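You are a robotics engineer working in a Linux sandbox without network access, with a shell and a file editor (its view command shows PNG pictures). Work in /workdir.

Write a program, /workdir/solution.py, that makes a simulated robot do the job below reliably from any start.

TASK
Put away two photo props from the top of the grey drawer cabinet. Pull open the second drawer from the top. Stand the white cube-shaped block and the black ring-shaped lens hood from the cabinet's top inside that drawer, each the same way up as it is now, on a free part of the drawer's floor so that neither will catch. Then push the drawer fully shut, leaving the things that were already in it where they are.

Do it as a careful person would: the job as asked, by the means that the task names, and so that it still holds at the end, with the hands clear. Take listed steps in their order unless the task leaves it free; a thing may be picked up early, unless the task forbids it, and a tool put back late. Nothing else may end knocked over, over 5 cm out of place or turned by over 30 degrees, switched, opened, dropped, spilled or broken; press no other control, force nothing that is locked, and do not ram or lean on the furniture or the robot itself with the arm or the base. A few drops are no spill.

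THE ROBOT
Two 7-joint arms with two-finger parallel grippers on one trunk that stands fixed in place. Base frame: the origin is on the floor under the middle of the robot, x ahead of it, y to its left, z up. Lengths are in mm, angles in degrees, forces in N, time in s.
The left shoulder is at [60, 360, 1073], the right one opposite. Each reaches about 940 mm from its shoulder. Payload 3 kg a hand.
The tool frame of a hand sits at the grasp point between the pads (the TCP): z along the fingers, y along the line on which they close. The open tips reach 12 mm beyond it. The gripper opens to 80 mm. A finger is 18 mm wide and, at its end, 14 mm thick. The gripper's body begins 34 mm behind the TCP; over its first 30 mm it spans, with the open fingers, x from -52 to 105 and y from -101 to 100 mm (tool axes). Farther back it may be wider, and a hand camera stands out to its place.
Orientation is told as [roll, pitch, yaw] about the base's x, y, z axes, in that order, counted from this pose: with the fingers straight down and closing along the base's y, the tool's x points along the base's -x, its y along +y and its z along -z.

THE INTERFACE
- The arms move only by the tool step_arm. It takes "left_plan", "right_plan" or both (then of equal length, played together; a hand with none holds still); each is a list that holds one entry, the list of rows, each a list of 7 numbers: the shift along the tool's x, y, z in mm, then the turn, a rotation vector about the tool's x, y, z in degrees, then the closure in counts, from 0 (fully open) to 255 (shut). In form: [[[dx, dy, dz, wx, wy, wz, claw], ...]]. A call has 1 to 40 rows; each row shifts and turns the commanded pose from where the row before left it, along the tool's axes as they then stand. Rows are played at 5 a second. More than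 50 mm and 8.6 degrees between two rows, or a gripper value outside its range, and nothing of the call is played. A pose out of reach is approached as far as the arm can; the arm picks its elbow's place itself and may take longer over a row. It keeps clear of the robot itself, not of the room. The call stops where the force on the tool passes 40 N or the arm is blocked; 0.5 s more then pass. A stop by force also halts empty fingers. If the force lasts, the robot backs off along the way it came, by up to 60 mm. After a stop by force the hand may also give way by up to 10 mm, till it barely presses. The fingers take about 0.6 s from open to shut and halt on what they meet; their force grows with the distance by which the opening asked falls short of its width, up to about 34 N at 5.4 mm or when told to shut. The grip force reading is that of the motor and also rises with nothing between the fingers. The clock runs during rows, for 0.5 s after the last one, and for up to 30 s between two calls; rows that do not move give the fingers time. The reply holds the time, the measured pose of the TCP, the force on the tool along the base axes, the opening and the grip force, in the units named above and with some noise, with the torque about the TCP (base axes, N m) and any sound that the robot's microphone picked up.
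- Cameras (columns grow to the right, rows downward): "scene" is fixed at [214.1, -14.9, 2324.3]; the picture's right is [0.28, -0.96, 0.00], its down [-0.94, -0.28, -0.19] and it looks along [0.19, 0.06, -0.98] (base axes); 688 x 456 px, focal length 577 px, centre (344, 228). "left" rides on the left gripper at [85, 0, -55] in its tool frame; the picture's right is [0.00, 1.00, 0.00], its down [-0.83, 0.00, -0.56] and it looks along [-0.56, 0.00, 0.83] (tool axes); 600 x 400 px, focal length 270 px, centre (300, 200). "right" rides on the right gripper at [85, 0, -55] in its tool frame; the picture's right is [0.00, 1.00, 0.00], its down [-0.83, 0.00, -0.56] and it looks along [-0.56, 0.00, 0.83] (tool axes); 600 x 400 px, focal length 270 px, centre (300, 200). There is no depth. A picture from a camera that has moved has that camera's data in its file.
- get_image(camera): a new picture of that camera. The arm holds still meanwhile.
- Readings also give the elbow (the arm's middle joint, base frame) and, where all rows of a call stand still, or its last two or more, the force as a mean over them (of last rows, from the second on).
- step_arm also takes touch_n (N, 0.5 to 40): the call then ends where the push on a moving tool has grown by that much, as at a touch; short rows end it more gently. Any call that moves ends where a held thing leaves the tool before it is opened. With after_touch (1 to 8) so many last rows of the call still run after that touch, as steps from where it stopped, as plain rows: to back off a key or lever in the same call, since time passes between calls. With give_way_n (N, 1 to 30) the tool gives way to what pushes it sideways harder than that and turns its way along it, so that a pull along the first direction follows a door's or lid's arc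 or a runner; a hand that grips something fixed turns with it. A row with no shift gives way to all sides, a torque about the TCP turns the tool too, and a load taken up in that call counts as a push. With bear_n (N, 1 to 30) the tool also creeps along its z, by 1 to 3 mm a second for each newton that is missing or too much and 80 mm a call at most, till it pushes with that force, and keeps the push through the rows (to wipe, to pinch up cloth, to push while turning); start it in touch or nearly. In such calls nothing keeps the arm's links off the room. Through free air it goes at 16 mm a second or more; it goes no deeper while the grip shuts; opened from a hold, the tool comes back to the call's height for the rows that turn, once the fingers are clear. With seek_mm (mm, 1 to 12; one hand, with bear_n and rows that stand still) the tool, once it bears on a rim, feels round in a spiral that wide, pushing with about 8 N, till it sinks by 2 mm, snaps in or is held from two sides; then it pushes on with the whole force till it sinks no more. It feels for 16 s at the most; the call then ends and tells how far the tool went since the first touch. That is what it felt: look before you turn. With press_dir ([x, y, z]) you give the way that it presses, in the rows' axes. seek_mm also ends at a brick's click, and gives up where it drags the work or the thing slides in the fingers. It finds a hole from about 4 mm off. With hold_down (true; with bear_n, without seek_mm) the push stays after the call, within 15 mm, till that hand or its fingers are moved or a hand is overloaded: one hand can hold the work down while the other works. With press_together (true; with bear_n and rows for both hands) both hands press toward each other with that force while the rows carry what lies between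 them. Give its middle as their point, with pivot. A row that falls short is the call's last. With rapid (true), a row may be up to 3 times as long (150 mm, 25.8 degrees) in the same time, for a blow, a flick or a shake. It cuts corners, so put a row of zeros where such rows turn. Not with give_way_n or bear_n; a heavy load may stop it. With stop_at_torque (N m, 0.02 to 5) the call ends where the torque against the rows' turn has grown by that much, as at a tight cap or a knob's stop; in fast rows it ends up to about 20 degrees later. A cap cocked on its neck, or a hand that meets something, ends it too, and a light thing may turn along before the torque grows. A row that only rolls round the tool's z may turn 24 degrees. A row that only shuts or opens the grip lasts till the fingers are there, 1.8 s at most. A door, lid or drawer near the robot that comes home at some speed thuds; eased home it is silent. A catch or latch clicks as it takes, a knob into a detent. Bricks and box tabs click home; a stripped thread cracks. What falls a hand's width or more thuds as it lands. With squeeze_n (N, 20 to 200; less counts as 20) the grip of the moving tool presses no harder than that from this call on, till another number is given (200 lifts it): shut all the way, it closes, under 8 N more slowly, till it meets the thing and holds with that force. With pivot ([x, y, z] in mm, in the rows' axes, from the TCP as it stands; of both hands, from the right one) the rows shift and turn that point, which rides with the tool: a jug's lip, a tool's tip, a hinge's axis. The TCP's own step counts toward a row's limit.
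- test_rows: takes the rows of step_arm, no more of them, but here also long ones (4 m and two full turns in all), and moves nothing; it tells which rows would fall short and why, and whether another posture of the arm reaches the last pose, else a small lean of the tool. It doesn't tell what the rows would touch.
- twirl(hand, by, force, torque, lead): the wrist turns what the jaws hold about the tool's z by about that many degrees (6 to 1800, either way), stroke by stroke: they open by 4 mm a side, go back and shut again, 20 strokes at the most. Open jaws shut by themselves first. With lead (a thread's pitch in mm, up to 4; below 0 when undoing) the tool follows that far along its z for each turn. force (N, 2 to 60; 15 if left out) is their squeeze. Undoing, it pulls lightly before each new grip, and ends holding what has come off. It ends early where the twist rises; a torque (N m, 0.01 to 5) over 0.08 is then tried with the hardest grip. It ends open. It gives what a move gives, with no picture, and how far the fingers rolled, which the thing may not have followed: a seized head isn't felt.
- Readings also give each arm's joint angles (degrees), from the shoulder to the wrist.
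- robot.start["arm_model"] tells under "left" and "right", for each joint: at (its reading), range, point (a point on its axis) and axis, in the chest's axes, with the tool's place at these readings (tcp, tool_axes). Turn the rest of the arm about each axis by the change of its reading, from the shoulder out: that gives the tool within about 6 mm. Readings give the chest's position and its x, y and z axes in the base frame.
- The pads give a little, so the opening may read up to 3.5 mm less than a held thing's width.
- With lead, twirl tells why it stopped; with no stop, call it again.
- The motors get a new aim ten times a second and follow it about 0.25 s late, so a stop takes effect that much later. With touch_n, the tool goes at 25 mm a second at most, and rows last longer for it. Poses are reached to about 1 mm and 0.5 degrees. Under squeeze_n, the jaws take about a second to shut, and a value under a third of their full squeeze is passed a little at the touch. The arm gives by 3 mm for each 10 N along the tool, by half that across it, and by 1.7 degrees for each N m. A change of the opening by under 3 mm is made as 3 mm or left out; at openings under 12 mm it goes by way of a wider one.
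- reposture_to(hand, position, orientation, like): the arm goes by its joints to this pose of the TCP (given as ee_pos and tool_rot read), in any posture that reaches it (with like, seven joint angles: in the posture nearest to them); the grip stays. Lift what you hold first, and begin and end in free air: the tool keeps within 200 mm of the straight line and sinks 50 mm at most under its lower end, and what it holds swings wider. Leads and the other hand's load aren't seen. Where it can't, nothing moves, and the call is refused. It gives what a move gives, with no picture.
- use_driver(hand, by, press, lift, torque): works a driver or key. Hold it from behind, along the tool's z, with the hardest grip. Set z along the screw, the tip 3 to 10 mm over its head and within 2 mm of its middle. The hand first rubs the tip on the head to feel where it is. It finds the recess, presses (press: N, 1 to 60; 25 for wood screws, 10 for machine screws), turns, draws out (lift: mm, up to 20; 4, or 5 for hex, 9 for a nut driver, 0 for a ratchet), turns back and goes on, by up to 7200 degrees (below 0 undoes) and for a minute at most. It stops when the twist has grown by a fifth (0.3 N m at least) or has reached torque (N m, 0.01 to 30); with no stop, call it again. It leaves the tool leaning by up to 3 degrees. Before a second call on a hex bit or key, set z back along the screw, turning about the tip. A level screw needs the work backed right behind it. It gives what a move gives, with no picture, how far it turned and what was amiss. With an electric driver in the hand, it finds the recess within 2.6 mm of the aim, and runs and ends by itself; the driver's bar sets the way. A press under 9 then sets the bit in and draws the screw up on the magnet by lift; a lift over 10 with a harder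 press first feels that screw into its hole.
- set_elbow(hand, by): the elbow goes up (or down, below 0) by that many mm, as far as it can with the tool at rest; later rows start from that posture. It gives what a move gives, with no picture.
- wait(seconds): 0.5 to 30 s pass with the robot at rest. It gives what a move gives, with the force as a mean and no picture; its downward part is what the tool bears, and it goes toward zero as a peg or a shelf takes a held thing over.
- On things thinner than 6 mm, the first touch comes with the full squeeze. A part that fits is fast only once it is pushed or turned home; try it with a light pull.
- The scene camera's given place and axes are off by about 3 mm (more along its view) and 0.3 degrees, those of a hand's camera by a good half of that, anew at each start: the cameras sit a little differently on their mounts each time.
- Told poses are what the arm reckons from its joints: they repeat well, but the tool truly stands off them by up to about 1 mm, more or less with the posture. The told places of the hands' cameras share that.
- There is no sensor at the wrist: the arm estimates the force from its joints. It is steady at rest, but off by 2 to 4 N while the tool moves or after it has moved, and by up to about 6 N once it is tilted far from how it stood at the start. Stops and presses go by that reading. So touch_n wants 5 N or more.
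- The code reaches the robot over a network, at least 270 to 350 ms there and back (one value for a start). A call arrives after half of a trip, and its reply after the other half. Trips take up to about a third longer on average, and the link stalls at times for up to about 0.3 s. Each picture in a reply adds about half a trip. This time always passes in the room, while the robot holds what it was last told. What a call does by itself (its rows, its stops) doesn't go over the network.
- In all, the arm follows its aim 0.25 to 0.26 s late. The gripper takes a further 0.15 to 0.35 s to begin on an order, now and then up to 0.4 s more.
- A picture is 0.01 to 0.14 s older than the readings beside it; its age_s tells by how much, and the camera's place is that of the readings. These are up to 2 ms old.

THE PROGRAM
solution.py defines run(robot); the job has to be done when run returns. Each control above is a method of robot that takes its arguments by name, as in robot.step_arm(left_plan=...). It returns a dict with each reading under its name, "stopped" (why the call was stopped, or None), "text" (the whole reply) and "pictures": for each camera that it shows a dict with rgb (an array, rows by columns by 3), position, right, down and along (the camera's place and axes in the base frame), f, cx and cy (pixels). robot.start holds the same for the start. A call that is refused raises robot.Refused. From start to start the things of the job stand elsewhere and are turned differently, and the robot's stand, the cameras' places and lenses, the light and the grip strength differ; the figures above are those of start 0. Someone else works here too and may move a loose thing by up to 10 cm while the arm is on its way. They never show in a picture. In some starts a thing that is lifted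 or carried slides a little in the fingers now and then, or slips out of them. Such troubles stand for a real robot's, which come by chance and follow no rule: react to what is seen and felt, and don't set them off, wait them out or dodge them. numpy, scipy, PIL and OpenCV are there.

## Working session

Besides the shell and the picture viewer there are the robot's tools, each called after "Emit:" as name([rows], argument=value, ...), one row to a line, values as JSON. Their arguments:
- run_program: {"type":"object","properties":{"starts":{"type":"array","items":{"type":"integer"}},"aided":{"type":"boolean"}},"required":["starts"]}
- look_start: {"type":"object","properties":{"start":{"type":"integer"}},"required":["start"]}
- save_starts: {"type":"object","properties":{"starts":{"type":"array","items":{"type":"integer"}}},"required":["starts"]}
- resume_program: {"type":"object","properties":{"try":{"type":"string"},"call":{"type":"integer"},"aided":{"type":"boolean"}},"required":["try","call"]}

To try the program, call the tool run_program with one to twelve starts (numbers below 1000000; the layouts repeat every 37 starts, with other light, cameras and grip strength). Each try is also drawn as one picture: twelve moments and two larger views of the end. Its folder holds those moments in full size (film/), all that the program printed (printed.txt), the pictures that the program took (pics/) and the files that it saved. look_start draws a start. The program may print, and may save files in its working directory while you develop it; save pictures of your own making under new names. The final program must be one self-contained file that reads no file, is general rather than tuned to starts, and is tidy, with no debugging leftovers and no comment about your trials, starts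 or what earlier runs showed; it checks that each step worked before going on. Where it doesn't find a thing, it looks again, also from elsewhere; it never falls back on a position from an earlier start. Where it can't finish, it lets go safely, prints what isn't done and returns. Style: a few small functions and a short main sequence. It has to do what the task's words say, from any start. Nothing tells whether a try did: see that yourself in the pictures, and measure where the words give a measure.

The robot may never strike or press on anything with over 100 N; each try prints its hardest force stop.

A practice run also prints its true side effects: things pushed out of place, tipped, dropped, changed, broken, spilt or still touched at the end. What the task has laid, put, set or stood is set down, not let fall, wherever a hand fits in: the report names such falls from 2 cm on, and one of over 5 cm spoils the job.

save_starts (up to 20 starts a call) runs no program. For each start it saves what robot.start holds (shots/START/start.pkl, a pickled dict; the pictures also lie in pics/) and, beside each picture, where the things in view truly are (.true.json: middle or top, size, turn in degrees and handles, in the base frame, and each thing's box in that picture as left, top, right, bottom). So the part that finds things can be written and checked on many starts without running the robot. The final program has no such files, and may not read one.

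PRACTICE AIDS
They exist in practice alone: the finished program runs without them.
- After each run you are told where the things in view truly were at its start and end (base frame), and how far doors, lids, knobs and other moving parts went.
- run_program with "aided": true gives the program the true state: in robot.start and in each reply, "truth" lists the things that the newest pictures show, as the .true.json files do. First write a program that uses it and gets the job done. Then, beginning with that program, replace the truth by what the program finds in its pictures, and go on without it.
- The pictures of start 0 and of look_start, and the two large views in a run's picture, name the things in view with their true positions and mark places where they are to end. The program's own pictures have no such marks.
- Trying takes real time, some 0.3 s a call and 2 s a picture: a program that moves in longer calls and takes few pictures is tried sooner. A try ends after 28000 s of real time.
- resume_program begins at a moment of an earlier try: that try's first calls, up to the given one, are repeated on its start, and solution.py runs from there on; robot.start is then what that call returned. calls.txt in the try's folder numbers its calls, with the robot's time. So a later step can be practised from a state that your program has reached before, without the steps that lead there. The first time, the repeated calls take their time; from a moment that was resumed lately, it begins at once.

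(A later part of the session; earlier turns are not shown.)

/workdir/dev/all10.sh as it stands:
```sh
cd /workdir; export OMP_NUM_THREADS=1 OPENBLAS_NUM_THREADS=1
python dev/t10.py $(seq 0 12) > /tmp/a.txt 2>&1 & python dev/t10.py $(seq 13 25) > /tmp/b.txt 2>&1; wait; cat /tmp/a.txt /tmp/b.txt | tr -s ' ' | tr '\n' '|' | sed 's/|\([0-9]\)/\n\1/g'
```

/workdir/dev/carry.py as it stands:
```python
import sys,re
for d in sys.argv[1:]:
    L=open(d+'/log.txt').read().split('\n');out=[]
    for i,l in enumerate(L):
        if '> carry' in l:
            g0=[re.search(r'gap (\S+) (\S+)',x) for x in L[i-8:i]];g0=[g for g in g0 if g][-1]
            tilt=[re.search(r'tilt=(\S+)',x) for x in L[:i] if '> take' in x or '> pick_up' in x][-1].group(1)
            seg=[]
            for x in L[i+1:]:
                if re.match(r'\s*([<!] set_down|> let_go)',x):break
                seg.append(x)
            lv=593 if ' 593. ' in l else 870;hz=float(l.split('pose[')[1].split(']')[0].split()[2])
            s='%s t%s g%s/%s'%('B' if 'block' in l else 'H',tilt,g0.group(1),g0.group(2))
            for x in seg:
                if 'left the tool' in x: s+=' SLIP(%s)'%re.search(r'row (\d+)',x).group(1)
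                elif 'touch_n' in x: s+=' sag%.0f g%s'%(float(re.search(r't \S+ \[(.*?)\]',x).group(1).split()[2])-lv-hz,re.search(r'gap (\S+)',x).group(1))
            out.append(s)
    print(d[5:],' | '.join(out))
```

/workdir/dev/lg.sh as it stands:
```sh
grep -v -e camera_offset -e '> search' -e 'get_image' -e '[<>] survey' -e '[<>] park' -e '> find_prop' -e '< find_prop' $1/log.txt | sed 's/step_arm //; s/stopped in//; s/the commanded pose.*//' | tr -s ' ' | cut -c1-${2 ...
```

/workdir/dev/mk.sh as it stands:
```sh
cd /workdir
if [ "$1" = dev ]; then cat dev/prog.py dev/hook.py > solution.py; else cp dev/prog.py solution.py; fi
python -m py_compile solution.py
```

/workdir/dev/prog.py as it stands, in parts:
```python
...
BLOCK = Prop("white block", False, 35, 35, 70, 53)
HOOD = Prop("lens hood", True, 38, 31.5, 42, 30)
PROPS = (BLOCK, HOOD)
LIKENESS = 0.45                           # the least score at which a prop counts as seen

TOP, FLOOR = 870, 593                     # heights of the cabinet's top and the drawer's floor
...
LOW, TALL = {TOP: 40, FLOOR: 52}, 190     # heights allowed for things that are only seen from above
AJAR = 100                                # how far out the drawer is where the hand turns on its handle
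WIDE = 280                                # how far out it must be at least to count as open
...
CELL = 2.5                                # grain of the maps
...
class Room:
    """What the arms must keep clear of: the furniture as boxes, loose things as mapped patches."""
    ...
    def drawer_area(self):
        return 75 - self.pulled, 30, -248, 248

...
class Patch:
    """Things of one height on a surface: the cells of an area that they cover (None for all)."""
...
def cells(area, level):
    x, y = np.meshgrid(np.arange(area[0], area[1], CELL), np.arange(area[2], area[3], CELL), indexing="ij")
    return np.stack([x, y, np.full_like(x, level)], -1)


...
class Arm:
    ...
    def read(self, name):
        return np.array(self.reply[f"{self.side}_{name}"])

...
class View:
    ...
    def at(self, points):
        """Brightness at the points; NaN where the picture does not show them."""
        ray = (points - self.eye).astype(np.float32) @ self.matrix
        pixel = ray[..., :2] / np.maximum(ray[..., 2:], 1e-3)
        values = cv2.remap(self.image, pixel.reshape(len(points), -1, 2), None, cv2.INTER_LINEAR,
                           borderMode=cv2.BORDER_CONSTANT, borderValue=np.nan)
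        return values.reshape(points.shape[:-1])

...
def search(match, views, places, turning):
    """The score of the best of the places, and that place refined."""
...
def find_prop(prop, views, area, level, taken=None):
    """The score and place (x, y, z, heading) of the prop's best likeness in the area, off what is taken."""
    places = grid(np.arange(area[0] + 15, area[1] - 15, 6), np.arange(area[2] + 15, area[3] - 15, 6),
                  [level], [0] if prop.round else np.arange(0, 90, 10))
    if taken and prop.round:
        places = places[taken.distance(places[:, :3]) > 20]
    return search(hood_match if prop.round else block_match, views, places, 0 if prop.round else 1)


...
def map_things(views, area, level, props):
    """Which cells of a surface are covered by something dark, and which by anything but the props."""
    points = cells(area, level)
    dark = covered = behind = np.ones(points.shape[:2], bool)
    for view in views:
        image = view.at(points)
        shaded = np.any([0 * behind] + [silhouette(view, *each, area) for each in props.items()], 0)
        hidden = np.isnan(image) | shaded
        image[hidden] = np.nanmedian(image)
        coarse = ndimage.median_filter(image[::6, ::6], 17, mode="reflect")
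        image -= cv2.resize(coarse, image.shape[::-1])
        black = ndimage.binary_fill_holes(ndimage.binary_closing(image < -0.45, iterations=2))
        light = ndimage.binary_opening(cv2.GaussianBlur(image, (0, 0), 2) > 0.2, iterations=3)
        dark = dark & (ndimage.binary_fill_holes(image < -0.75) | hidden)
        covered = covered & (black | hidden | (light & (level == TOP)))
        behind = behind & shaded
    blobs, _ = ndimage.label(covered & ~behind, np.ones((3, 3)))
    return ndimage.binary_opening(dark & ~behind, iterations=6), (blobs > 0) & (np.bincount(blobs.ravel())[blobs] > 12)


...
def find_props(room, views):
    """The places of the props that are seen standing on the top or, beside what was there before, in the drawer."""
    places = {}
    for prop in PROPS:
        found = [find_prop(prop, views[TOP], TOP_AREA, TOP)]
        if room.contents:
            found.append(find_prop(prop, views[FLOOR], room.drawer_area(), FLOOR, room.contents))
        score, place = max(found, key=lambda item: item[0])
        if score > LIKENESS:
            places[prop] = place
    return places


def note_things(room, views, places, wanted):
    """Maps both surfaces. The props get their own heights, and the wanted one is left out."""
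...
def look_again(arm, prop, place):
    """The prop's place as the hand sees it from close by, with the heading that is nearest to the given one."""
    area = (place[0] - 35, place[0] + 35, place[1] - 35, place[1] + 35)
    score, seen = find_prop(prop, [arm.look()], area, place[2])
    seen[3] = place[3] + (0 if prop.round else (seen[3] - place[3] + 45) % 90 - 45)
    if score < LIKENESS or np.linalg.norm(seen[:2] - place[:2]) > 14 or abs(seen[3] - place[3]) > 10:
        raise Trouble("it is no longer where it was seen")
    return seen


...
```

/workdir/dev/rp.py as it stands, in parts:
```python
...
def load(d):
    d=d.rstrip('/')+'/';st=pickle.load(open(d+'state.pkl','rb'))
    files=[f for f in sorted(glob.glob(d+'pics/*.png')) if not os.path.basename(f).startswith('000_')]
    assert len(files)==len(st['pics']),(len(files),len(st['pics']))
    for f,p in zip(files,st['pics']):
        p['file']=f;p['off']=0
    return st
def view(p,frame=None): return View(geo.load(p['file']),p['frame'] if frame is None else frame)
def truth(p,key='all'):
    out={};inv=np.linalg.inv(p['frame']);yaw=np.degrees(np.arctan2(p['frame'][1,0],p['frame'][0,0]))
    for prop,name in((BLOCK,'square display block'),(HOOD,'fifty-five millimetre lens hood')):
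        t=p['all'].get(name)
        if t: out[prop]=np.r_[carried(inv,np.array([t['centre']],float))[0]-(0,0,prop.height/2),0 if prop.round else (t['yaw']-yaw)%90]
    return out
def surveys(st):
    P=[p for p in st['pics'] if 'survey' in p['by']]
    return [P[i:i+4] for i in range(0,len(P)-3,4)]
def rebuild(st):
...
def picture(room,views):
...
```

```bash
cd /workdir && python dev/carry.py runs/021* && for d in runs/019* runs/020* runs/021*; do echo "$(basename $d) $(grep 'TRUE square' $d/log.txt | tail -1 | tr -s ' ' | cut -c19-) | $(grep 'TRUE fifty' $d/log.txt | tail -1| tr -s ' '| cut -c19-)"; done; python dev/t23.py runs/020* runs/021* | sort -t'(' -k4 -n | head -5; sh dev/lg.sh runs/021_start87 200 | grep -A16 "> take Plan" | sed -n 18,56p
```

```text
021_start124 B t46 g70.2/24.2 sag2 g70.0 | B t0 g70.0/24.2 sag-0 g70.0 | H t0 g69.7/24.1 sag4 g69.1
021_start41 B t0 g69.8/30.8 sag-0 g69.8 | H t0 g69.8/30.5 sag0 g69.1
021_start46 B t0 g69.8/29.4 sag-0 g69.8 | H t10 g70.4/30.1 sag-0 g70.4
021_start53 B t0 g69.9/33.0 sag-0 g69.9 | H t10 g68.4/33.2 sag-0 g68.4
021_start87 B t46 g69.8/34.2 sag2 g69.8 | B t0 g70.2/33.6 SLIP(8) | B t0 g70.2/33.8 sag-1 g69.8 | H t0 g69.4/34.0 sag0 g68.6
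021_start94 B t0 g69.8/25.6 sag-0 g69.8 | H t0 g70.9/25.2 SLIP(9) | H t-10 g67.7/25.2 sag11 g65.5
019_start113  [325.9 94. 628. ] yaw 20.2 tilt 0 |  [226.3 74.6 614. ] yaw 75.2 tilt 0
019_start151  [335.4 33.4 628. ] yaw 70.2 tilt 0 |  [227.8 55.6 614. ] yaw 17.2 tilt 0
019_start189  [324.6 43.8 628. ] yaw 0.2 tilt 0 |  [222.8 42.1 614. ] yaw 48.2 tilt 0
019_start227  [324.7 93.3 628. ] yaw 20.2 tilt 0 |  [230.8 51.3 614. ] yaw 28.2 tilt 0
019_start265  [322.8 40.4 628. ] yaw 88.9 tilt 0 |  [228.8 51.2 614. ] yaw 75.9 tilt 0
019_start303  [320.8 89.3 628. ] yaw 20.1 tilt 0 |  [221.8 72.2 614. ] yaw 58.1 tilt 0
019_start342  [323.7 81.6 628. ] yaw 19.8 tilt 0 |  [214.7 40.9 614. ] yaw 11.8 tilt 0
019_start37  [304.9 82.9 628. ] yaw 20.2 tilt 0 |  [215.9 44.5 614. ] yaw 89.2 tilt 0
019_start380  [323.3 80.8 628. ] yaw 19.9 tilt 0 |  [217.9 43.5 614. ] yaw 0.9 tilt 0
019_start419  [324.7 93.8 628. ] yaw 20.3 tilt 0 |  [227.9 74.2 614. ] yaw 35.3 tilt 0
019_start457  [322.9 89.8 628. ] yaw 19.7 tilt 0 |  [228. 69.1 614. ] yaw 51.7 tilt 0
019_start75  [323.9 91.6 628. ] yaw 20.0 tilt 0 |  [223.4 61.9 614. ] yaw 79.0 tilt 0
020_start127  [324.4 91.5 628. ] yaw 20.0 tilt 0 |  [222.6 61.7 614. ] yaw 25.0 tilt 0
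020_start167  [326. 94.5 628. ] yaw 20.3 tilt 0 |  [223.7 64.9 614. ] yaw 2.3 tilt 0
020_start207  [322. 95.4 628. ] yaw 20.3 tilt 0 |  [228.1 61.7 614. ] yaw 86.3 tilt 0
020_start457  [319.4 88.5 628. ] yaw 21.6 tilt 0 |  [228. 58.7 614. ] yaw 65.6 tilt 0
020_start51  [323.9 53.6 628. ] yaw 0.2 tilt 0 |  [227. 54. 614.] yaw 12.2 tilt 0
020_start55  [324.6 95. 628. ] yaw 20.2 tilt 0 |  [217.3 52.2 614. ] yaw 53.2 tilt 0
020_start57  [293.2 74.1 628. ] yaw 20.3 tilt 0 |  [205. 44.6 614. ] yaw 81.3 tilt 0
020_start61  [324.9 92.8 628. ] yaw 20.3 tilt 0 |  [227.4 72.5 614. ] yaw 68.3 tilt 0
020_start62  [293.7 70.3 628. ] yaw 19.8 tilt 0 |  [210.2 39.4 614. ] yaw 77.8 tilt 0
020_start87  [ 133.7 -262.4 905. ] yaw 16.1 tilt 0 |  [141.6 -10.6 891. ] yaw 26.1 tilt 0
020_start89  [306.3 72.6 628. ] yaw 20.0 tilt 0 |  [210.1 51.4 614. ] yaw 70.0 tilt 0
020_start95  [307. 80.5 628. ] yaw 20.1 tilt 0 |  [230. 51.3 614. ] yaw 42.1 tilt 0
021_start124  [287.7 62.7 628. ] yaw 1.1 tilt 0 |  [185.1 81.7 617. ] yaw 44.1 tilt 6
021_start41  [324.7 91.6 628. ] yaw 20.0 tilt 0 |  [229.3 73.9 614. ] yaw 66.0 tilt 0
021_start46  [323.3 83.2 628. ] yaw 20.1 tilt 0 |  [216.5 42.8 614. ] yaw 77.1 tilt 0
021_start53  [324.7 83.3 628. ] yaw 20.1 tilt 0 |  [215.9 40.7 614. ] yaw 48.1 tilt 0
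021_start87  [325.7 89.7 628. ] yaw 20.1 tilt 0 |  [229.6 72.7 614. ] yaw 64.1 tilt 0
021_start94  [272.8 50.9 628. ] yaw 70.2 tilt 0 |  [179.2 112.8 617. ] yaw 36.2 tilt 6
021_start87 13 {'top': (145, 57), 'wall': (369, 94), 'shelf': (71, 59)}
020_start89 15 {'top': (127, 46), 'wall': (303, 61), 'shelf': (93, 61)}
020_start95 21 {'top': (154, 61), 'wall': (299, 58), 'shelf': (96, 61)}
020_start457 13 {'top': (160, 66), 'wall': (410, 60), 'shelf': (105, 45)}
020_start51 14 {'top': (154, 11), 'wall': (328, 61), 'shelf': (105, 61)}
--
 > take Plan(m=28.0 left tilt=46 place=[ 133.3 -265.1 870. 286.5] spot=[255. 30. 870. 256.5]) white block
 #53 l 14 t 120.3 [ 130.6 -255.5 993.7] F [2.0, 1.0, -0.4] gap 80.0 0.2 q [ 24 61 -9 52 30 23 -28] 
 > look_again left white block [ 133.3 -265.1 870. 286.5]
 < search (0.58,[ 135. -266.8 870. 16. ]) cpu 0.1
 < look_again [ 135. -266.8 870. 286. ] cpu 0.2
 #55 l 1 t 121.9 [ 132.6 -257.8 980.5] F [2.0, 1.0, -0.4] gap 80.0 0.1 q [ 24 63 -8 50 30 23 -29] 
 #56 l 11 {'touch_n': 7} t 124.9 [ 132.2 -257.8 927.3] F [1.6, 0.4, -0.3] gap 80.0 0.1 q [ 23 68 -6 48 30 20 -30] 
 #57 l 2 {'squeeze_n': 200} t 127.1 [ 132.5 -257.8 927.7] F [2.6, 1.6, -0.3] gap 69.8 34.2 q [ 23 68 -5 49 30 19 -31] 
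 < take pose[-9.4 0. 57.7] cpu 0.2
 > carry left white block pose[-9.4 0. 57.7] [255. 30. 870. 256.5]
 #58 l 15 t 131.0 [257.1 39.8 963.1] F [1.0, 1.0, -2.1] gap 69.8 34.0 q [ -21 35 19 95 50 42 -102] 
 TRUE square displ [255.8 33.8 940. ] yaw 77.1 tilt 0
 < carry bool cpu 0.0
 > set_down left pose[-9.4 0. 57.7] [255. 30. 870. 256.5]
 #59 l 15 {'touch_n': 7} t 134.6 [257.1 39.6 929.6] F [1.1, -0.9, 0.3] gap 69.8 34.2 q [ -21 38 19 95 51 40 -104] row 14 (left hand): the force on the tool changed by as much as was asked; 
 TRUE square displ [255.8 33.8 907. ] yaw 77.1 tilt 0
 #60 l 2 t 136.2 [257.1 39.6 929.6] F [0.7, -0.8, 0.4] gap 80.0 0.0 q [ -21 38 19 95 51 40 -104] 
--
 > take Plan(m=152.0 left tilt=0 place=[255.1 30.5 870. -14.1] spot=[-74.8 32. 593. -20. ]) white block
 #74 l 11 t 176.9 [254.9 30.6 990.5] F [-0.6, 0.2, 0.9] gap 80.0 0.1 q [ 30 49 -46 70 34 74 16] 
 > look_again left white block [255.1 30.5 870. -14.1]
 < search (0.77,[254.4 31.2 870. -14.1]) cpu 0.1
 < look_again [254.4 31.2 870. -14.1] cpu 0.2
 #76 l 1 t 178.6 [254.9 32. 977.3] F [-0.1, 1.2, -0.5] gap 80.0 0.1 q [ 30 49 -45 72 35 72 16] 
 #77 l 11 {'touch_n': 7} t 181.6 [254.9 30.9 922.6] F [0.0, -0.4, -0.2] gap 80.0 0.2 q [ 29 53 -43 74 36 68 15] 
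 #78 l 2 {'squeeze_n': 200} t 183.8 [254.9 30.6 923. ] F [-0.4, -0.7, 0.1] gap 70.2 33.6 q [ 29 53 -43 73 36 68 16] 
 TRUE square displ [253.7 31.7 906. ] yaw 77.1 tilt 2
 < take pose[ 0.6 0. 53. ] cpu 0.2
 > carry left white block pose[ 0.6 0. 53. ] [-74.8 32. 593. -20. ]
 #79 l 21 t 186.3 [ 171.6 30.3 1005.6] F [0.3, 0.2, -0.9] gap 0.0 26.3 q [ 44 38 -49 88 29 68 18] row 8 (left hand): the held thing left the tool; 
 TRUE square displ [298.2 70.6 906. ] yaw 71.1 tilt 2
 < carry bool cpu 0.0
 > let_go left white block
 #80 l 2 t 188.2 [ 171.8 30.5 1005.8] F [0.2, -0.1, -0.8] gap 80.0 0.1 q [ 44 38 -49 88 29 68 18] 
 #81 l 4 {'touch_n': 10} t 190.4 [ 171.6 30.7 1039.7] F [-0.6, 0.3, -0.3] gap 80.0 0.1 q [ 44 36 -50 86 28 72 19] 
--
 > take Plan(m=154.2 left tilt=0 place=[300.8 68.1 870. 251.5] spot=[-74.8 92. 593. 20. ]) white block
 #94 l 14 t 227.7 [301.7 69.8 987.2] F [-0.2, -0.7, -0.1] gap 80.0 0.1 q [ 22 50 -42 67 31 75 -81] 
```

```bash
cd /workdir && for s in 124 94; do sh dev/lg.sh runs/021_start$s 200 | grep "< plan_move\|TRUE fifty\|< search (0.[5-9]" | tail -9; done; cat > dev/t27.py <<'E'
import sys;sys.path.insert(0,'dev')
from rp import *
rows=[]
for d in sys.argv[1:]:
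    R=[picture(room,views)[:150,:404] for room,views,places,waiting,P in rebuild(load(d))]
    rows.append(np.hstack([R[0],R[-1]]))
cv2.imwrite('/tmp/map.png',cv2.resize(np.vstack(rows),None,fx=1.8,fy=1.8,interpolation=cv2.INTER_NEAREST))
E
python dev/t27.py runs/021_start124 runs/021_start94 runs/020_start62
```

```text
 TRUE fifty-five m [-212.3 81.2 618. ] yaw 44.1 tilt 7
 TRUE fifty-five m [-213.7 81.2 617. ] yaw 44.1 tilt 6
 < search (0.61,[-112.3 61.6 593. 0.9]) cpu 1.2
 < search (0.57,[-214.6 80.5 593. 0. ]) cpu 0.1
 < search (0.72,[-401.8 0. 0. -0. ]) cpu 0.0
 TRUE fifty-five m [ 73.4 81.5 617. ] yaw 44.1 tilt 6
 TRUE fifty-five m [173.8 81.7 617. ] yaw 44.1 tilt 6
 TRUE fifty-five m [185.1 81.7 617. ] yaw 44.1 tilt 6
 < search (0.56,[-0.8 0.4 0. 0.2]) cpu 0.0
 TRUE fifty-five m [-168.7 111.9 619. ] yaw 35.2 tilt 4
 TRUE fifty-five m [-169.4 111.2 617. ] yaw 36.2 tilt 6
 < search (0.70,[-76.8 50.2 593. 69.7]) cpu 1.1
 < search (0.57,[-168.2 112.5 593. 0. ]) cpu 0.1
 < search (0.76,[-349.7 -0.4 0. -0. ]) cpu 0.0
 TRUE fifty-five m [ 67.5 112.5 617. ] yaw 36.2 tilt 6
 TRUE fifty-five m [169.3 112.8 617. ] yaw 36.2 tilt 6
 TRUE fifty-five m [179.2 112.8 617. ] yaw 36.2 tilt 6
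 < search (0.65,[-0.9 0.4 0. -0.2]) cpu 0.0
```

View /tmp/map.png

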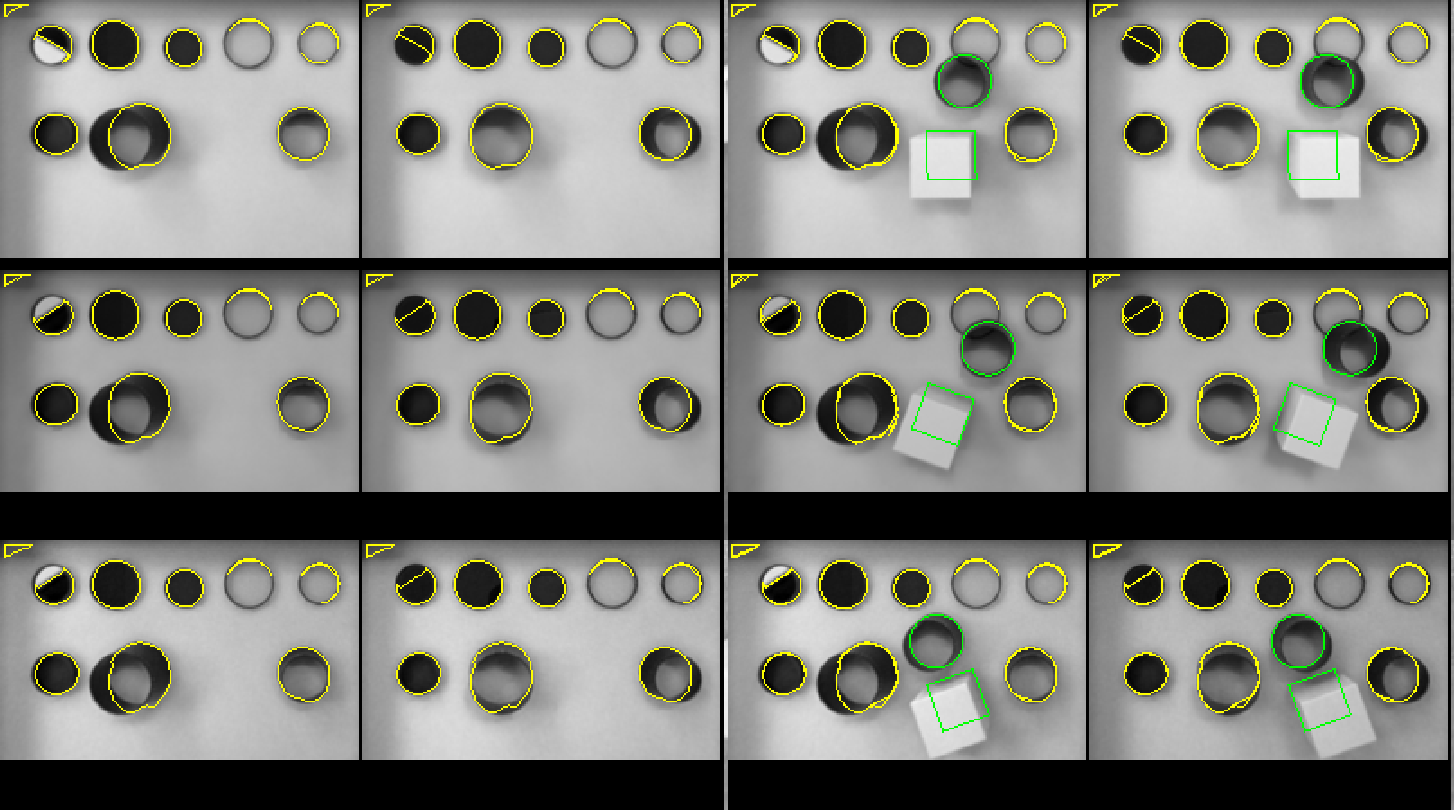

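```bash
cd /workdir && cat > dev/t28.py <<'E'
# thin rims on the drawer floor: strength of true rims against noise on the free floor
import sys;sys.path.insert(0,'dev')
from rp import *
ims=[]
for d in sorted(sum([glob.glob(a) for a in sys.argv[1:]],[])):
    try: st=load(d);P=surveys(st)[0]
    except Exception as e: continue
    room=Room();room.frame=P[0]['frame'];room.pulled=P[0]['pulled'];area=room.drawer_area();pts=cells(area,FLOOR)
    out=[]
    for p in P[:2]:
        im=view(p).at(pts);im[np.isnan(im)]=np.nanmedian(im)
        th=ndimage.grey_closing(im,size=5)-im
        own=pts[...,:2]+(room.pulled,0)
        weak=[]
        for c,r in (((139,95),35),((139,191),29)):
            a=np.linspace(0,6.28,40)[:,None];rr=np.arange(r-9,r+10,1.)[None]
            X=(c[0]+rr*np.cos(a)-own[0,0,0])/CELL;Y=(c[1]+rr*np.sin(a)-own[0,0,1])/CELL
            weak.append(ndimage.map_coordinates(th,[X,Y],order=1).max(1).min())
        free=((own[...,0]>190)&(own[...,1]>0)&(own[...,1]<120))|((own[...,0]>320)&(abs(own[...,1])<220))
        out.append('%.2f %.2f noise %.2f'%(*weak,th[free].max()))
    print(os.path.basename(d),' | '.join(out))
E
python dev/t28.py 'runs/017*' 'runs/019*' 'runs/020*' 'runs/021*' | paste - - 
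```

```text
017_start11 0.64 0.65 noise 0.02 | 0.81 0.90 noise 0.03	017_start14 0.55 0.61 noise 0.03 | 0.69 0.72 noise 0.05
017_start15 0.50 0.48 noise 0.02 | 0.55 0.57 noise 0.02	017_start16 0.57 0.52 noise 0.01 | 0.59 0.67 noise 0.02
017_start17 0.54 0.40 noise 0.03 | 0.55 0.65 noise 0.04	017_start18 0.54 0.47 noise 0.03 | 0.62 0.73 noise 0.03
017_start19 0.38 0.34 noise 0.02 | 0.40 0.49 noise 0.03	017_start21 0.70 0.62 noise 0.03 | 0.78 0.74 noise 0.03
017_start22 0.43 0.40 noise 0.02 | 0.55 0.58 noise 0.02	017_start23 0.55 0.53 noise 0.05 | 0.72 0.68 noise 0.03
017_start24 0.37 0.30 noise 0.02 | 0.28 0.35 noise 0.02	017_start8 0.43 0.37 noise 0.02 | 0.47 0.57 noise 0.02
019_start113 0.58 0.48 noise 0.03 | 0.48 0.66 noise 0.03	019_start151 0.42 0.34 noise 0.03 | 0.43 0.43 noise 0.02
019_start189 0.48 0.41 noise 0.03 | 0.50 0.57 noise 0.02	019_start227 0.45 0.43 noise 0.02 | 0.48 0.54 noise 0.02
019_start265 0.44 0.40 noise 0.02 | 0.48 0.55 noise 0.02	019_start303 0.64 0.57 noise 0.02 | 0.73 0.84 noise 0.02
019_start342 0.46 0.42 noise 0.02 | 0.49 0.52 noise 0.02	019_start37 0.57 0.55 noise 0.02 | 0.64 0.71 noise 0.03
019_start380 0.61 0.47 noise 0.03 | 0.66 0.79 noise 0.03	019_start419 0.62 0.63 noise 0.03 | 0.68 0.81 noise 0.03
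019_start457 0.67 0.55 noise 0.03 | 0.63 0.74 noise 0.03	019_start75 0.46 0.38 noise 0.04 | 0.49 0.48 noise 0.04
020_start127 0.54 0.46 noise 0.03 | 0.48 0.60 noise 0.03	020_start167 0.47 0.41 noise 0.04 | 0.56 0.62 noise 0.04
020_start207 0.44 0.36 noise 0.03 | 0.48 0.53 noise 0.03	020_start457 0.64 0.60 noise 0.03 | 0.65 0.74 noise 0.03
020_start51 0.59 0.49 noise 0.02 | 0.69 0.70 noise 0.02	020_start55 0.62 0.70 noise 0.02 | 0.75 0.95 noise 0.02
020_start57 0.37 0.36 noise 0.03 | 0.39 0.40 noise 0.03	020_start61 0.64 0.59 noise 0.03 | 0.77 0.84 noise 0.02
020_start62 0.40 0.36 noise 0.03 | 0.45 0.49 noise 0.03	020_start87 0.48 0.50 noise 0.02 | 0.46 0.70 noise 0.02
020_start89 0.45 0.47 noise 0.03 | 0.53 0.59 noise 0.03	020_start95 0.33 0.36 noise 0.04 | 0.44 0.48 noise 0.03
021_start124 0.37 0.35 noise 0.02 | 0.42 0.45 noise 0.02	021_start41 0.49 0.44 noise 0.02 | 0.60 0.57 noise 0.02
021_start46 0.49 0.46 noise 0.02 | 0.55 0.64 noise 0.02	021_start53 0.52 0.44 noise 0.03 | 0.61 0.69 noise 0.03
021_start87 0.49 0.46 noise 0.03 | 0.49 0.60 noise 0.02	021_start94 0.39 0.35 noise 0.02 | 0.45 0.45 noise 0.02
```

```bash
cd /workdir && python - <<'E'
p='dev/prog.py'
s=open(p).read()
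def rep(a,b):
    global s
    assert s.count(a)==1,(a,s.count(a))
    s=s.replace(a,b)
rep('''        black = ndimage.binary_fill_holes(ndimage.binary_closing(image < -0.45, iterations=2))
        light = ndimage.binary_opening(cv2.GaussianBlur(image, (0, 0), 2) > 0.2, iterations=3)
        dark = dark & (ndimage.binary_fill_holes(image < -0.75) | hidden)
        covered = covered & (black | hidden | (light & (level == TOP)))
''','''        if level == TOP:        # pale things show against the speckled top, thin rims against the plain floor
            faint = ndimage.binary_opening(cv2.GaussianBlur(image, (0, 0), 2) > 0.2, iterations=3)
        else:
            faint = ndimage.binary_fill_holes(ndimage.black_tophat(image, 5) > 0.15)
        black = ndimage.binary_fill_holes(ndimage.binary_closing(image < -0.45, iterations=2))
        dark = dark & (ndimage.binary_fill_holes(image < -0.75) | hidden)
        covered = covered & (black | faint | hidden)
''')
open(p,'w').write(s)
E
cat > dev/t29.py <<'E'
import sys;sys.path.insert(0,'dev')
from rp import *
ims=[]
for d in sorted(sum([glob.glob(a) for a in sys.argv[2:]],[])):
    try: st=load(d);P=surveys(st)[int(sys.argv[1])]
    except Exception as e: continue
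    room=Room();room.frame=P[0]['frame'];room.pulled=P[0]['pulled']
    V=[view(p) for p in P];views={FLOOR:V[:2],TOP:V[2:]}
    T={k:v for k,v in truth(P[3]).items() if v[2]<700}
    for v in T.values(): v[2]=FLOOR
    note_things(room,views,T,None)
    ims.append(picture(room,views)[:145,:201])
while len(ims)%7: ims.append(ims[0]*0)
cv2.imwrite('/tmp/map.png',np.vstack([np.hstack(ims[i:i+7]) for i in range(0,len(ims),7)]))
E
python dev/t29.py 0 'runs/017*' 'runs/019*' 'runs/020*' 'runs/021*'
```

```text
(no output)
```

View /tmp/map.png

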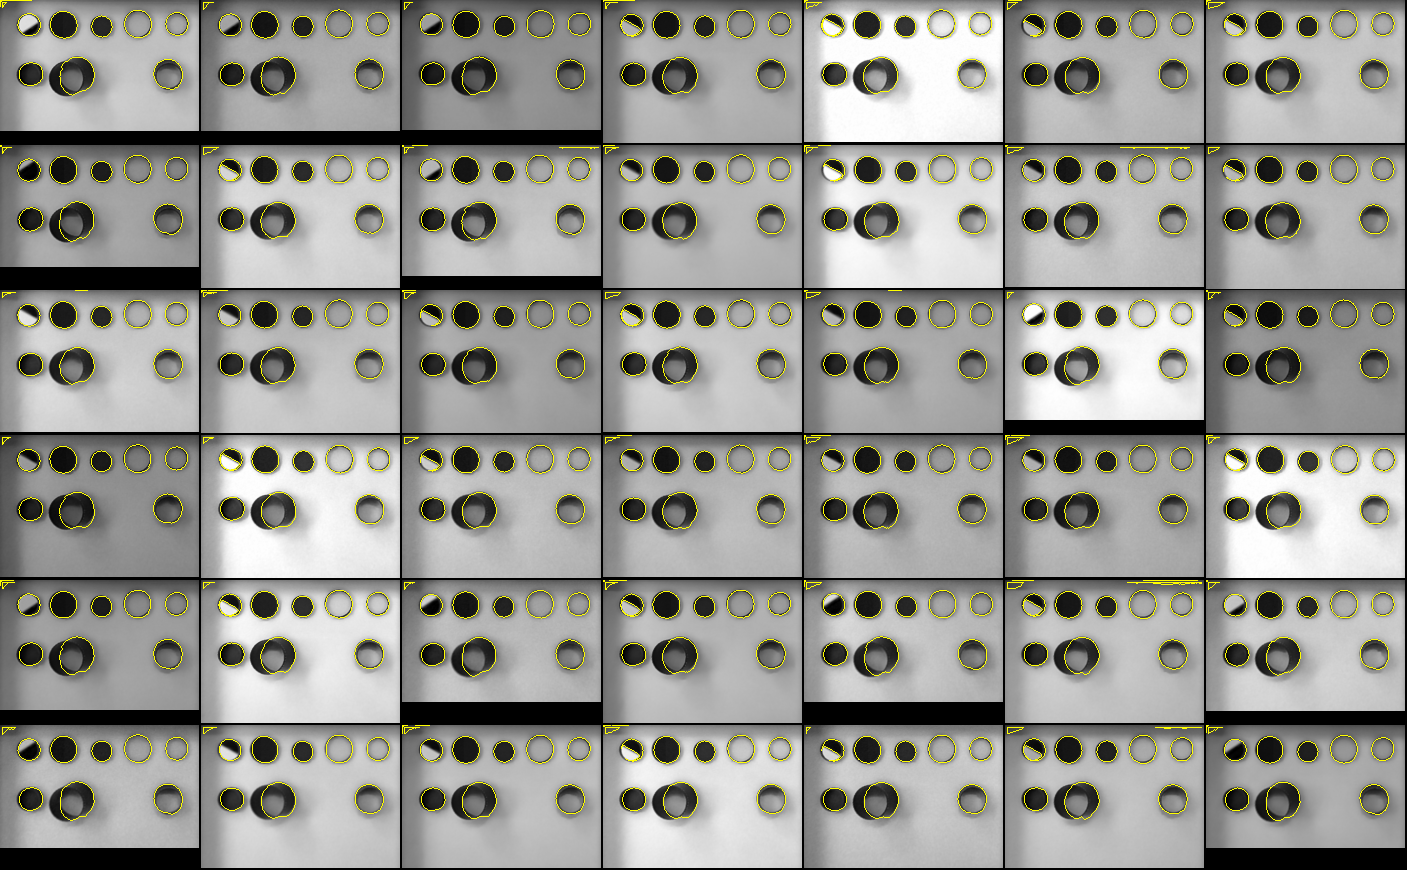

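```bash
cd /workdir && python dev/t29.py -2 'runs/017*' 'runs/019*' 'runs/020*' 'runs/021*'; sh dev/all10.sh | grep -c . ; grep -c FAIL /tmp/a.txt /tmp/b.txt; cat /tmp/a.txt /tmp/b.txt | tr -s ' ' | grep -A6 "^2[015] \[" | grep -v ease
```

```text
26
/tmp/a.txt:0
/tmp/b.txt:0
20 [606.0, 111.0] 350
 white l m 93 tilt 20 [ 65.1 -21.2 15. ] [-47. 52. 593. 0.] gaps 28 30 12 cpu 1.4
 lens l m 123 tilt 0 [292. 3.5 285. ] [-143. 52. 593. 0.] gaps 17 14 11 cpu 3.5
21 [606.0, 111.0] 350
 white l m 102 tilt 30 [ 68.6 -164.8 272. ] [-41. 82. 593. 20.] gaps 5 31 11 cpu 1.6
 lens l m 69 tilt -30 [436.3 -26.2 150. ] [-119. 52. 593. -180.] gaps 16 10 6 cpu 0.8
22 [677.0, 182.0] 400
 white l m 149 tilt 0 [ 40.3 -58.7 273. ] [-73. 92. 593. 20.] gaps 16 29 14 cpu 8.1
--
25 [606.0, 182.0] 350
 white l m 70 tilt -46 [ 182.4 -253.1 154. ] [155. 30. 870. 184.] gaps 9 94 43 cpu 1.6
 white l m 96 tilt 20 [155. 30. 364.] [-53. 72. 593. 20.] gaps 31 36 15 cpu 2.0
 lens l m 79 tilt 20 [426.4 19.1 330. ] [-143. 42. 593. 0.] gaps 16 13 8 cpu 1.1
```

View /tmp/map.png

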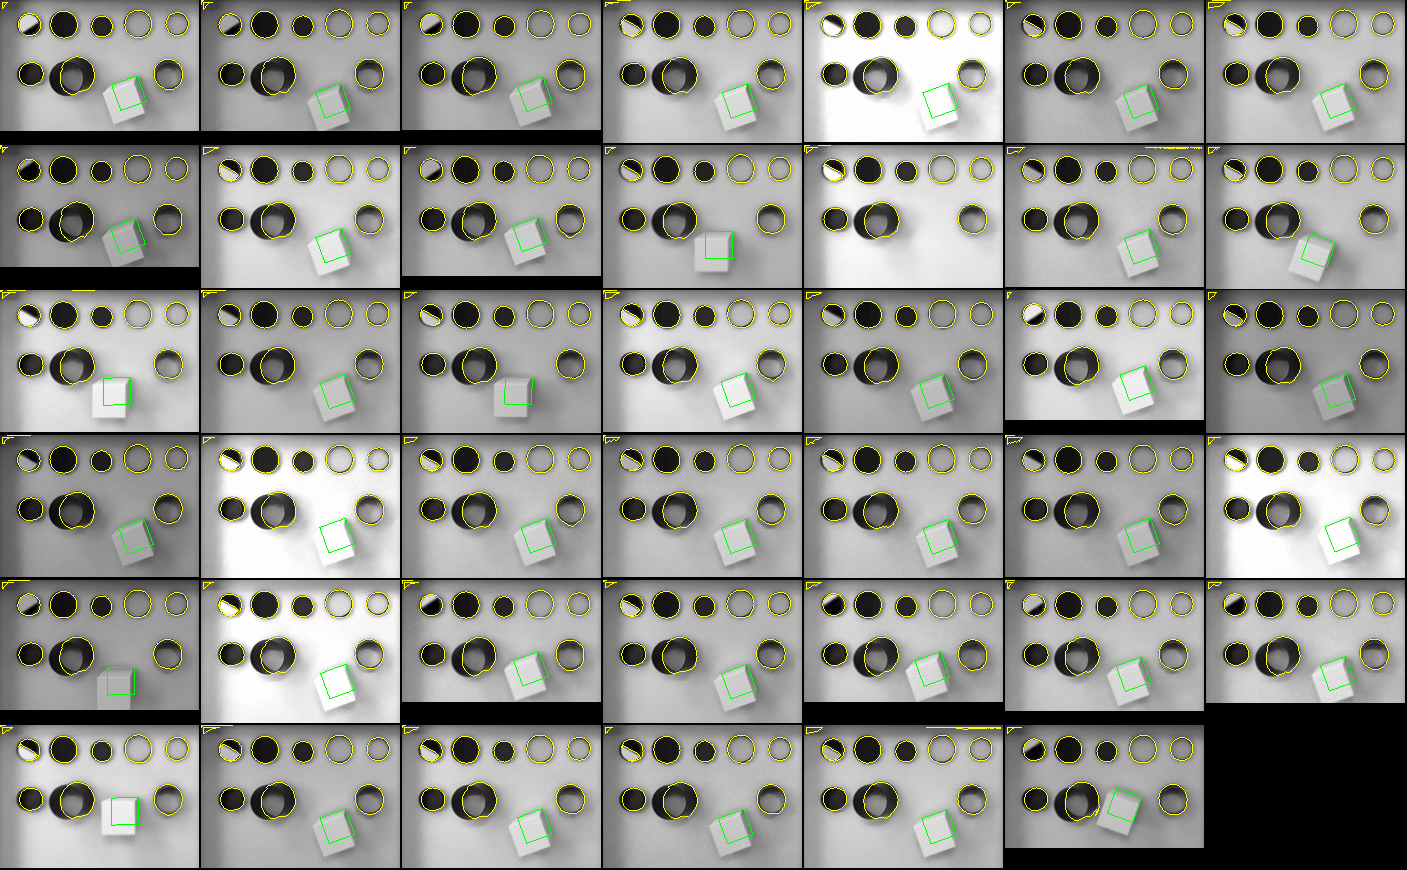

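```bash
cd /workdir && python - <<'E'
import glob,re
rows=[];top=[];close=[];hood=[]
for d in sorted(glob.glob('runs/01[79]*')+glob.glob('runs/02*')):
    L=open(d+'/log.txt').read().split('\n')
    for l in L:
        m=re.search(r'< find_props (.*) cpu',l)
    cur=None
    for i,l in enumerate(L):
        if '> find_prop ' in l: cur=l
        m=re.search(r'< find_prop \((\S+),\[(.*?)\]',l)
        if m:
            sc=float(m.group(1));p=[float(x) for x in m.group(2).split()]
            rows.append((d[5:],'B' if 'block' in cur else 'H',p[2],'close' if '(View)' in cur else 'survey',sc))
import collections
G=collections.defaultdict(list)
for r in rows: G[r[1:4]].append((r[4],r[0]))
for k,v in G.items():
    v.sort();print(k,len(v),'below',[x for x in v if x[0]<=0.45][-4:],'above',[x for x in v if x[0]>0.45][:6])
E
```

```text
('B', 870.0, 'survey') 144 below [(0.38, '021_start124'), (0.38, '021_start94'), (0.4, '017_start24'), (0.4, '020_start207')] above [(0.61, '020_start457'), (0.61, '020_start62'), (0.62, '019_start457'), (0.63, '020_start87'), (0.64, '021_start124'), (0.64, '021_start124')]
('H', 870.0, 'survey') 144 below [(0.4, '019_start303'), (0.4, '020_start55'), (0.41, '017_start21'), (0.41, '019_start37')] above [(0.63, '020_start95'), (0.63, '020_start95'), (0.64, '017_start8'), (0.65, '017_start15'), (0.65, '017_start15'), (0.65, '017_start8')]
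('B', 870.0, 'close') 55 below [(0.41, '021_start124'), (0.41, '021_start41')] above [(0.57, '021_start124'), (0.58, '021_start87'), (0.59, '019_start457'), (0.61, '020_start457'), (0.61, '021_start87'), (0.64, '020_start57')]
('B', 593.0, 'survey') 102 below [(0.45, '019_start457'), (0.45, '020_start55'), (0.45, '020_start62'), (0.45, '021_start87')] above [(0.46, '021_start124'), (0.46, '021_start124'), (0.46, '021_start94'), (0.47, '017_start24'), (0.47, '021_start87'), (0.47, '021_start87')]
('H', 593.0, 'survey') 102 below [(0.37, '020_start62'), (0.37, '020_start62'), (0.37, '020_start95'), (0.37, '021_start94')] above [(0.57, '021_start124'), (0.57, '021_start94'), (0.64, '017_start24'), (0.66, '020_start57'), (0.66, '020_start95'), (0.67, '017_start19')]
('H', 870.0, 'close') 47 below [(0.09, '021_start87'), (0.15, '021_start94')] above [(0.65, '019_start419'), (0.65, '020_start51'), (0.65, '020_start95'), (0.66, '017_start17'), (0.66, '017_start22'), (0.68, '019_start265')]
```

```bash
cd /workdir && python - <<'E'
import glob,re
import numpy as np
T=[];F=[]
for d in sorted(glob.glob('runs/01[79]*')+glob.glob('runs/02*')):
    L=open(d+'/log.txt').read().split('\n');true=None
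    for i,l in enumerate(L):
        if 'TRUE square' in l: true=np.array(l.split('[')[1].split(']')[0].split(),float)
        if '> find_prop ' in l: cur=l
        m=re.search(r'< find_prop \((\S+),\[(.*?)\]',l)
        if m and 'block' in cur:
            sc=float(m.group(1));p=np.array(m.group(2).split(),float)
            if p[2]==593:
                if true is not None and true[2]<700: T.append((sc,d[5:],round(float(np.linalg.norm(p[:2]-true[:2])),1)))
                else: F.append((sc,d[5:],p[:2].tolist()))
print(sorted(T)[:12],max(t[2] for t in T));print(sorted(F)[-12:])
E
```

```text
[(0.5, '017_start17', 2.1), (0.53, '019_start457', 1.4), (0.54, '017_start17', 2.2), (0.54, '017_start17', 3.2), (0.57, '020_start55', 1.4), (0.57, '020_start95', 1.2), (0.57, '021_start53', 1.7), (0.58, '019_start113', 1.6), (0.58, '019_start227', 2.2), (0.58, '020_start167', 1.2), (0.58, '020_start457', 0.9), (0.58, '020_start95', 0.5)] 3.5
[(0.45, '017_start18', [-140.3, -48.8]), (0.45, '019_start457', [-144.6, -49.6]), (0.45, '020_start55', [-140.1, -48.6]), (0.45, '020_start62', [-95.3, -48.6]), (0.45, '021_start87', [-144.1, -51.5]), (0.46, '021_start124', [-145.3, -49.3]), (0.46, '021_start124', [-145.1, -52.0]), (0.46, '021_start94', [-99.7, -50.1]), (0.47, '017_start24', [-143.5, -50.3]), (0.47, '021_start87', [-144.7, -51.7]), (0.47, '021_start87', [-144.2, -51.6]), (0.48, '021_start41', [-143.9, -49.9])]
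```

```bash
cd /workdir && sed -i 's/    if taken and prop.round:/    if taken:/' dev/prog.py && cat > dev/t30.py <<'E'
# in-drawer scores, true and false
import sys;sys.path.insert(0,'dev')
from rp import *
T={BLOCK:[],HOOD:[]};F={BLOCK:[],HOOD:[]}
for d in sorted(sum([glob.glob(a) for a in sys.argv[1:]],[])):
    try: st=load(d);S=surveys(st)
    except Exception as e: continue
    room=Room();room.frame=S[0][0]['frame'];room.pulled=S[0][0]['pulled'];area=room.drawer_area()
    for k,P in enumerate(S):
        V=[view(p) for p in P[:2]]
        if k==0: taken=Patch(area,map_things(V,area,FLOOR,{})[1],FLOOR,52)
        elif k<len(S)-2: continue
        tr=truth(P[3])
        for prop in PROPS:
            sc,pl=find_prop(prop,V,area,FLOOR,taken)
            if prop in tr and tr[prop][2]<700: T[prop].append((round(sc,2),d[5:],round(float(np.linalg.norm(pl[:2]-tr[prop][:2])))))
            else: F[prop].append((round(sc,2),d[5:],pl[:2].round().tolist()))
for prop in PROPS: print(prop.name,'true',[(float(a),b,c) for a,b,c in sorted(T[prop])[:5]],'\n false',[(float(a),b,c) for a,b,c in sorted(F[prop])[-5:]])
E
export OMP_NUM_THREADS=1; python dev/t30.py 'runs/017*' 'runs/019*' > /tmp/a.txt & python dev/t30.py 'runs/020*' 'runs/021*' > /tmp/b.txt; wait; cat /tmp/a.txt /tmp/b.txt
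```

```text
white block true [(0.37, '017_start8', 27), (0.5, '017_start17', 2), (0.53, '019_start457', 1), (0.54, '017_start17', 3), (0.58, '019_start227', 2)] 
 false [(0.27, '019_start419', [-201.0, 232.0]), (0.27, '019_start457', [-199.0, -111.0]), (0.27, '019_start75', [-199.0, -109.0]), (0.28, '019_start151', [-226.0, -148.0]), (0.28, '019_start37', [-171.0, -117.0])]
lens hood true [(0.64, '017_start24', 1), (0.67, '017_start19', 1), (0.68, '019_start151', 2), (0.68, '019_start189', 1), (0.68, '019_start227', 1)] 
 false [(0.16, '019_start457', [-318.0, 133.0]), (0.18, '019_start113', [-317.0, 221.0]), (0.18, '019_start227', [-318.0, 221.0]), (0.18, '019_start227', [-318.0, 221.0]), (0.25, '017_start8', [-256.0, -210.0])]
white block true [(0.57, '020_start55', 1), (0.57, '020_start95', 1), (0.57, '021_start53', 2), (0.58, '020_start167', 1), (0.58, '020_start457', 1)] 
 false [(0.27, '020_start457', [-227.0, -145.0]), (0.27, '020_start57', [-147.0, -118.0]), (0.27, '020_start89', [-176.0, -114.0]), (0.27, '021_start53', [-203.0, -114.0]), (0.28, '021_start46', [-199.0, -109.0])]
lens hood true [(0.56, '021_start94', 2), (0.57, '021_start124', 1), (0.66, '020_start57', 0), (0.66, '020_start95', 1), (0.67, '020_start62', 2)] 
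 false [(0.17, '020_start55', [-318.0, 222.0]), (0.17, '020_start61', [-318.0, 221.0]), (0.17, '021_start46', [-319.0, 222.0]), (0.17, '021_start46', [-319.0, 223.0]), (0.18, '020_start167', [-318.0, 221.0])]
```

```bash
cd /workdir && python - <<'E'
p='dev/prog.py'
s=open(p).read()
def rep(a,b):
    global s
    assert s.count(a)==1,(a,s.count(a))
    s=s.replace(a,b)
rep('''LIKENESS = 0.45                           # the least score at which a prop counts as seen
''','')
rep('''AJAR = 100 ''','''LIKENESS = {TOP: 0.47, FLOOR: 0.37}       # the least score at which a prop counts as seen on a surface
AJAR = 100 ''')
rep('''    """The score and place (x, y, z, heading) of the prop's best likeness in the area, off what is taken."""
''','''    """The prop's best likeness in the area, off what is taken: its merit (over 0 if it counts) and place."""
''')
rep('''    return search(hood_match if prop.round else block_match, views, places, 0 if prop.round else 1)
''','''    score, place = search(hood_match if prop.round else block_match, views, places, 0 if prop.round else 1)
    return score - LIKENESS[level], place
''')
rep('''        score, place = max(found, key=lambda item: item[0])
        if score > LIKENESS:
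''','''        merit, place = max(found, key=lambda item: item[0])
        if merit > 0:
''')
rep('''    score, seen = find_prop(''','''    merit, seen = find_prop(''')
rep('''    if score < LIKENESS or np''','''    if merit < 0 or np''')
open(p,'w').write(s)
E
sh dev/mk.sh dev; cp dev/prog.py dev/prog_v6.py
cat > dev/ends.py <<'E'
# true end state of the props in aided runs, with gaps to the drawer's contents
import sys,re,numpy as np
C=[(139,-175,30),(139,-90,35),(139,5,27),(139,95,35),(139,191,29),(257,-170,29),(257,-58,43),(257,170,36)]
for d in sys.argv[1:]:
    L=open(d+'/log.txt').read().split('\n');o=[];P={}
    for k in ('square','fifty'):
        l=[x for x in L if 'TRUE '+k in x][-1];p=np.array(l.split('[')[1].split(']')[0].split(),float);yaw=float(l.split('yaw')[1].split()[0]);P[k]=(p,yaw,l.split('tilt')[1].strip())
    def bd(q):
        p,yaw,_=P['square'];a=np.radians(yaw);v=np.array(q[:2])-p[:2];v=np.abs([v@(np.cos(a),np.sin(a)),v@(-np.sin(a),np.cos(a))]);return np.linalg.norm(np.maximum(v-35,0))
    h=P['fifty'][0]
    print(d[5:],'B z%.0f t%s gap %.0f'%(P['square'][0][2],P['square'][2],min(bd(c)-c[2] for c in C)),'| H z%.0f t%s gap %.0f, to block %.0f'%(h[2],P['fifty'][2],min(np.hypot(h[0]-c[0],h[1]-c[1])-c[2]-38 for c in C),bd(h)-38),'|',open(d+'/printed.txt').read().strip().replace('\n','; ')[:100])
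E
```

```text
(no output)
```

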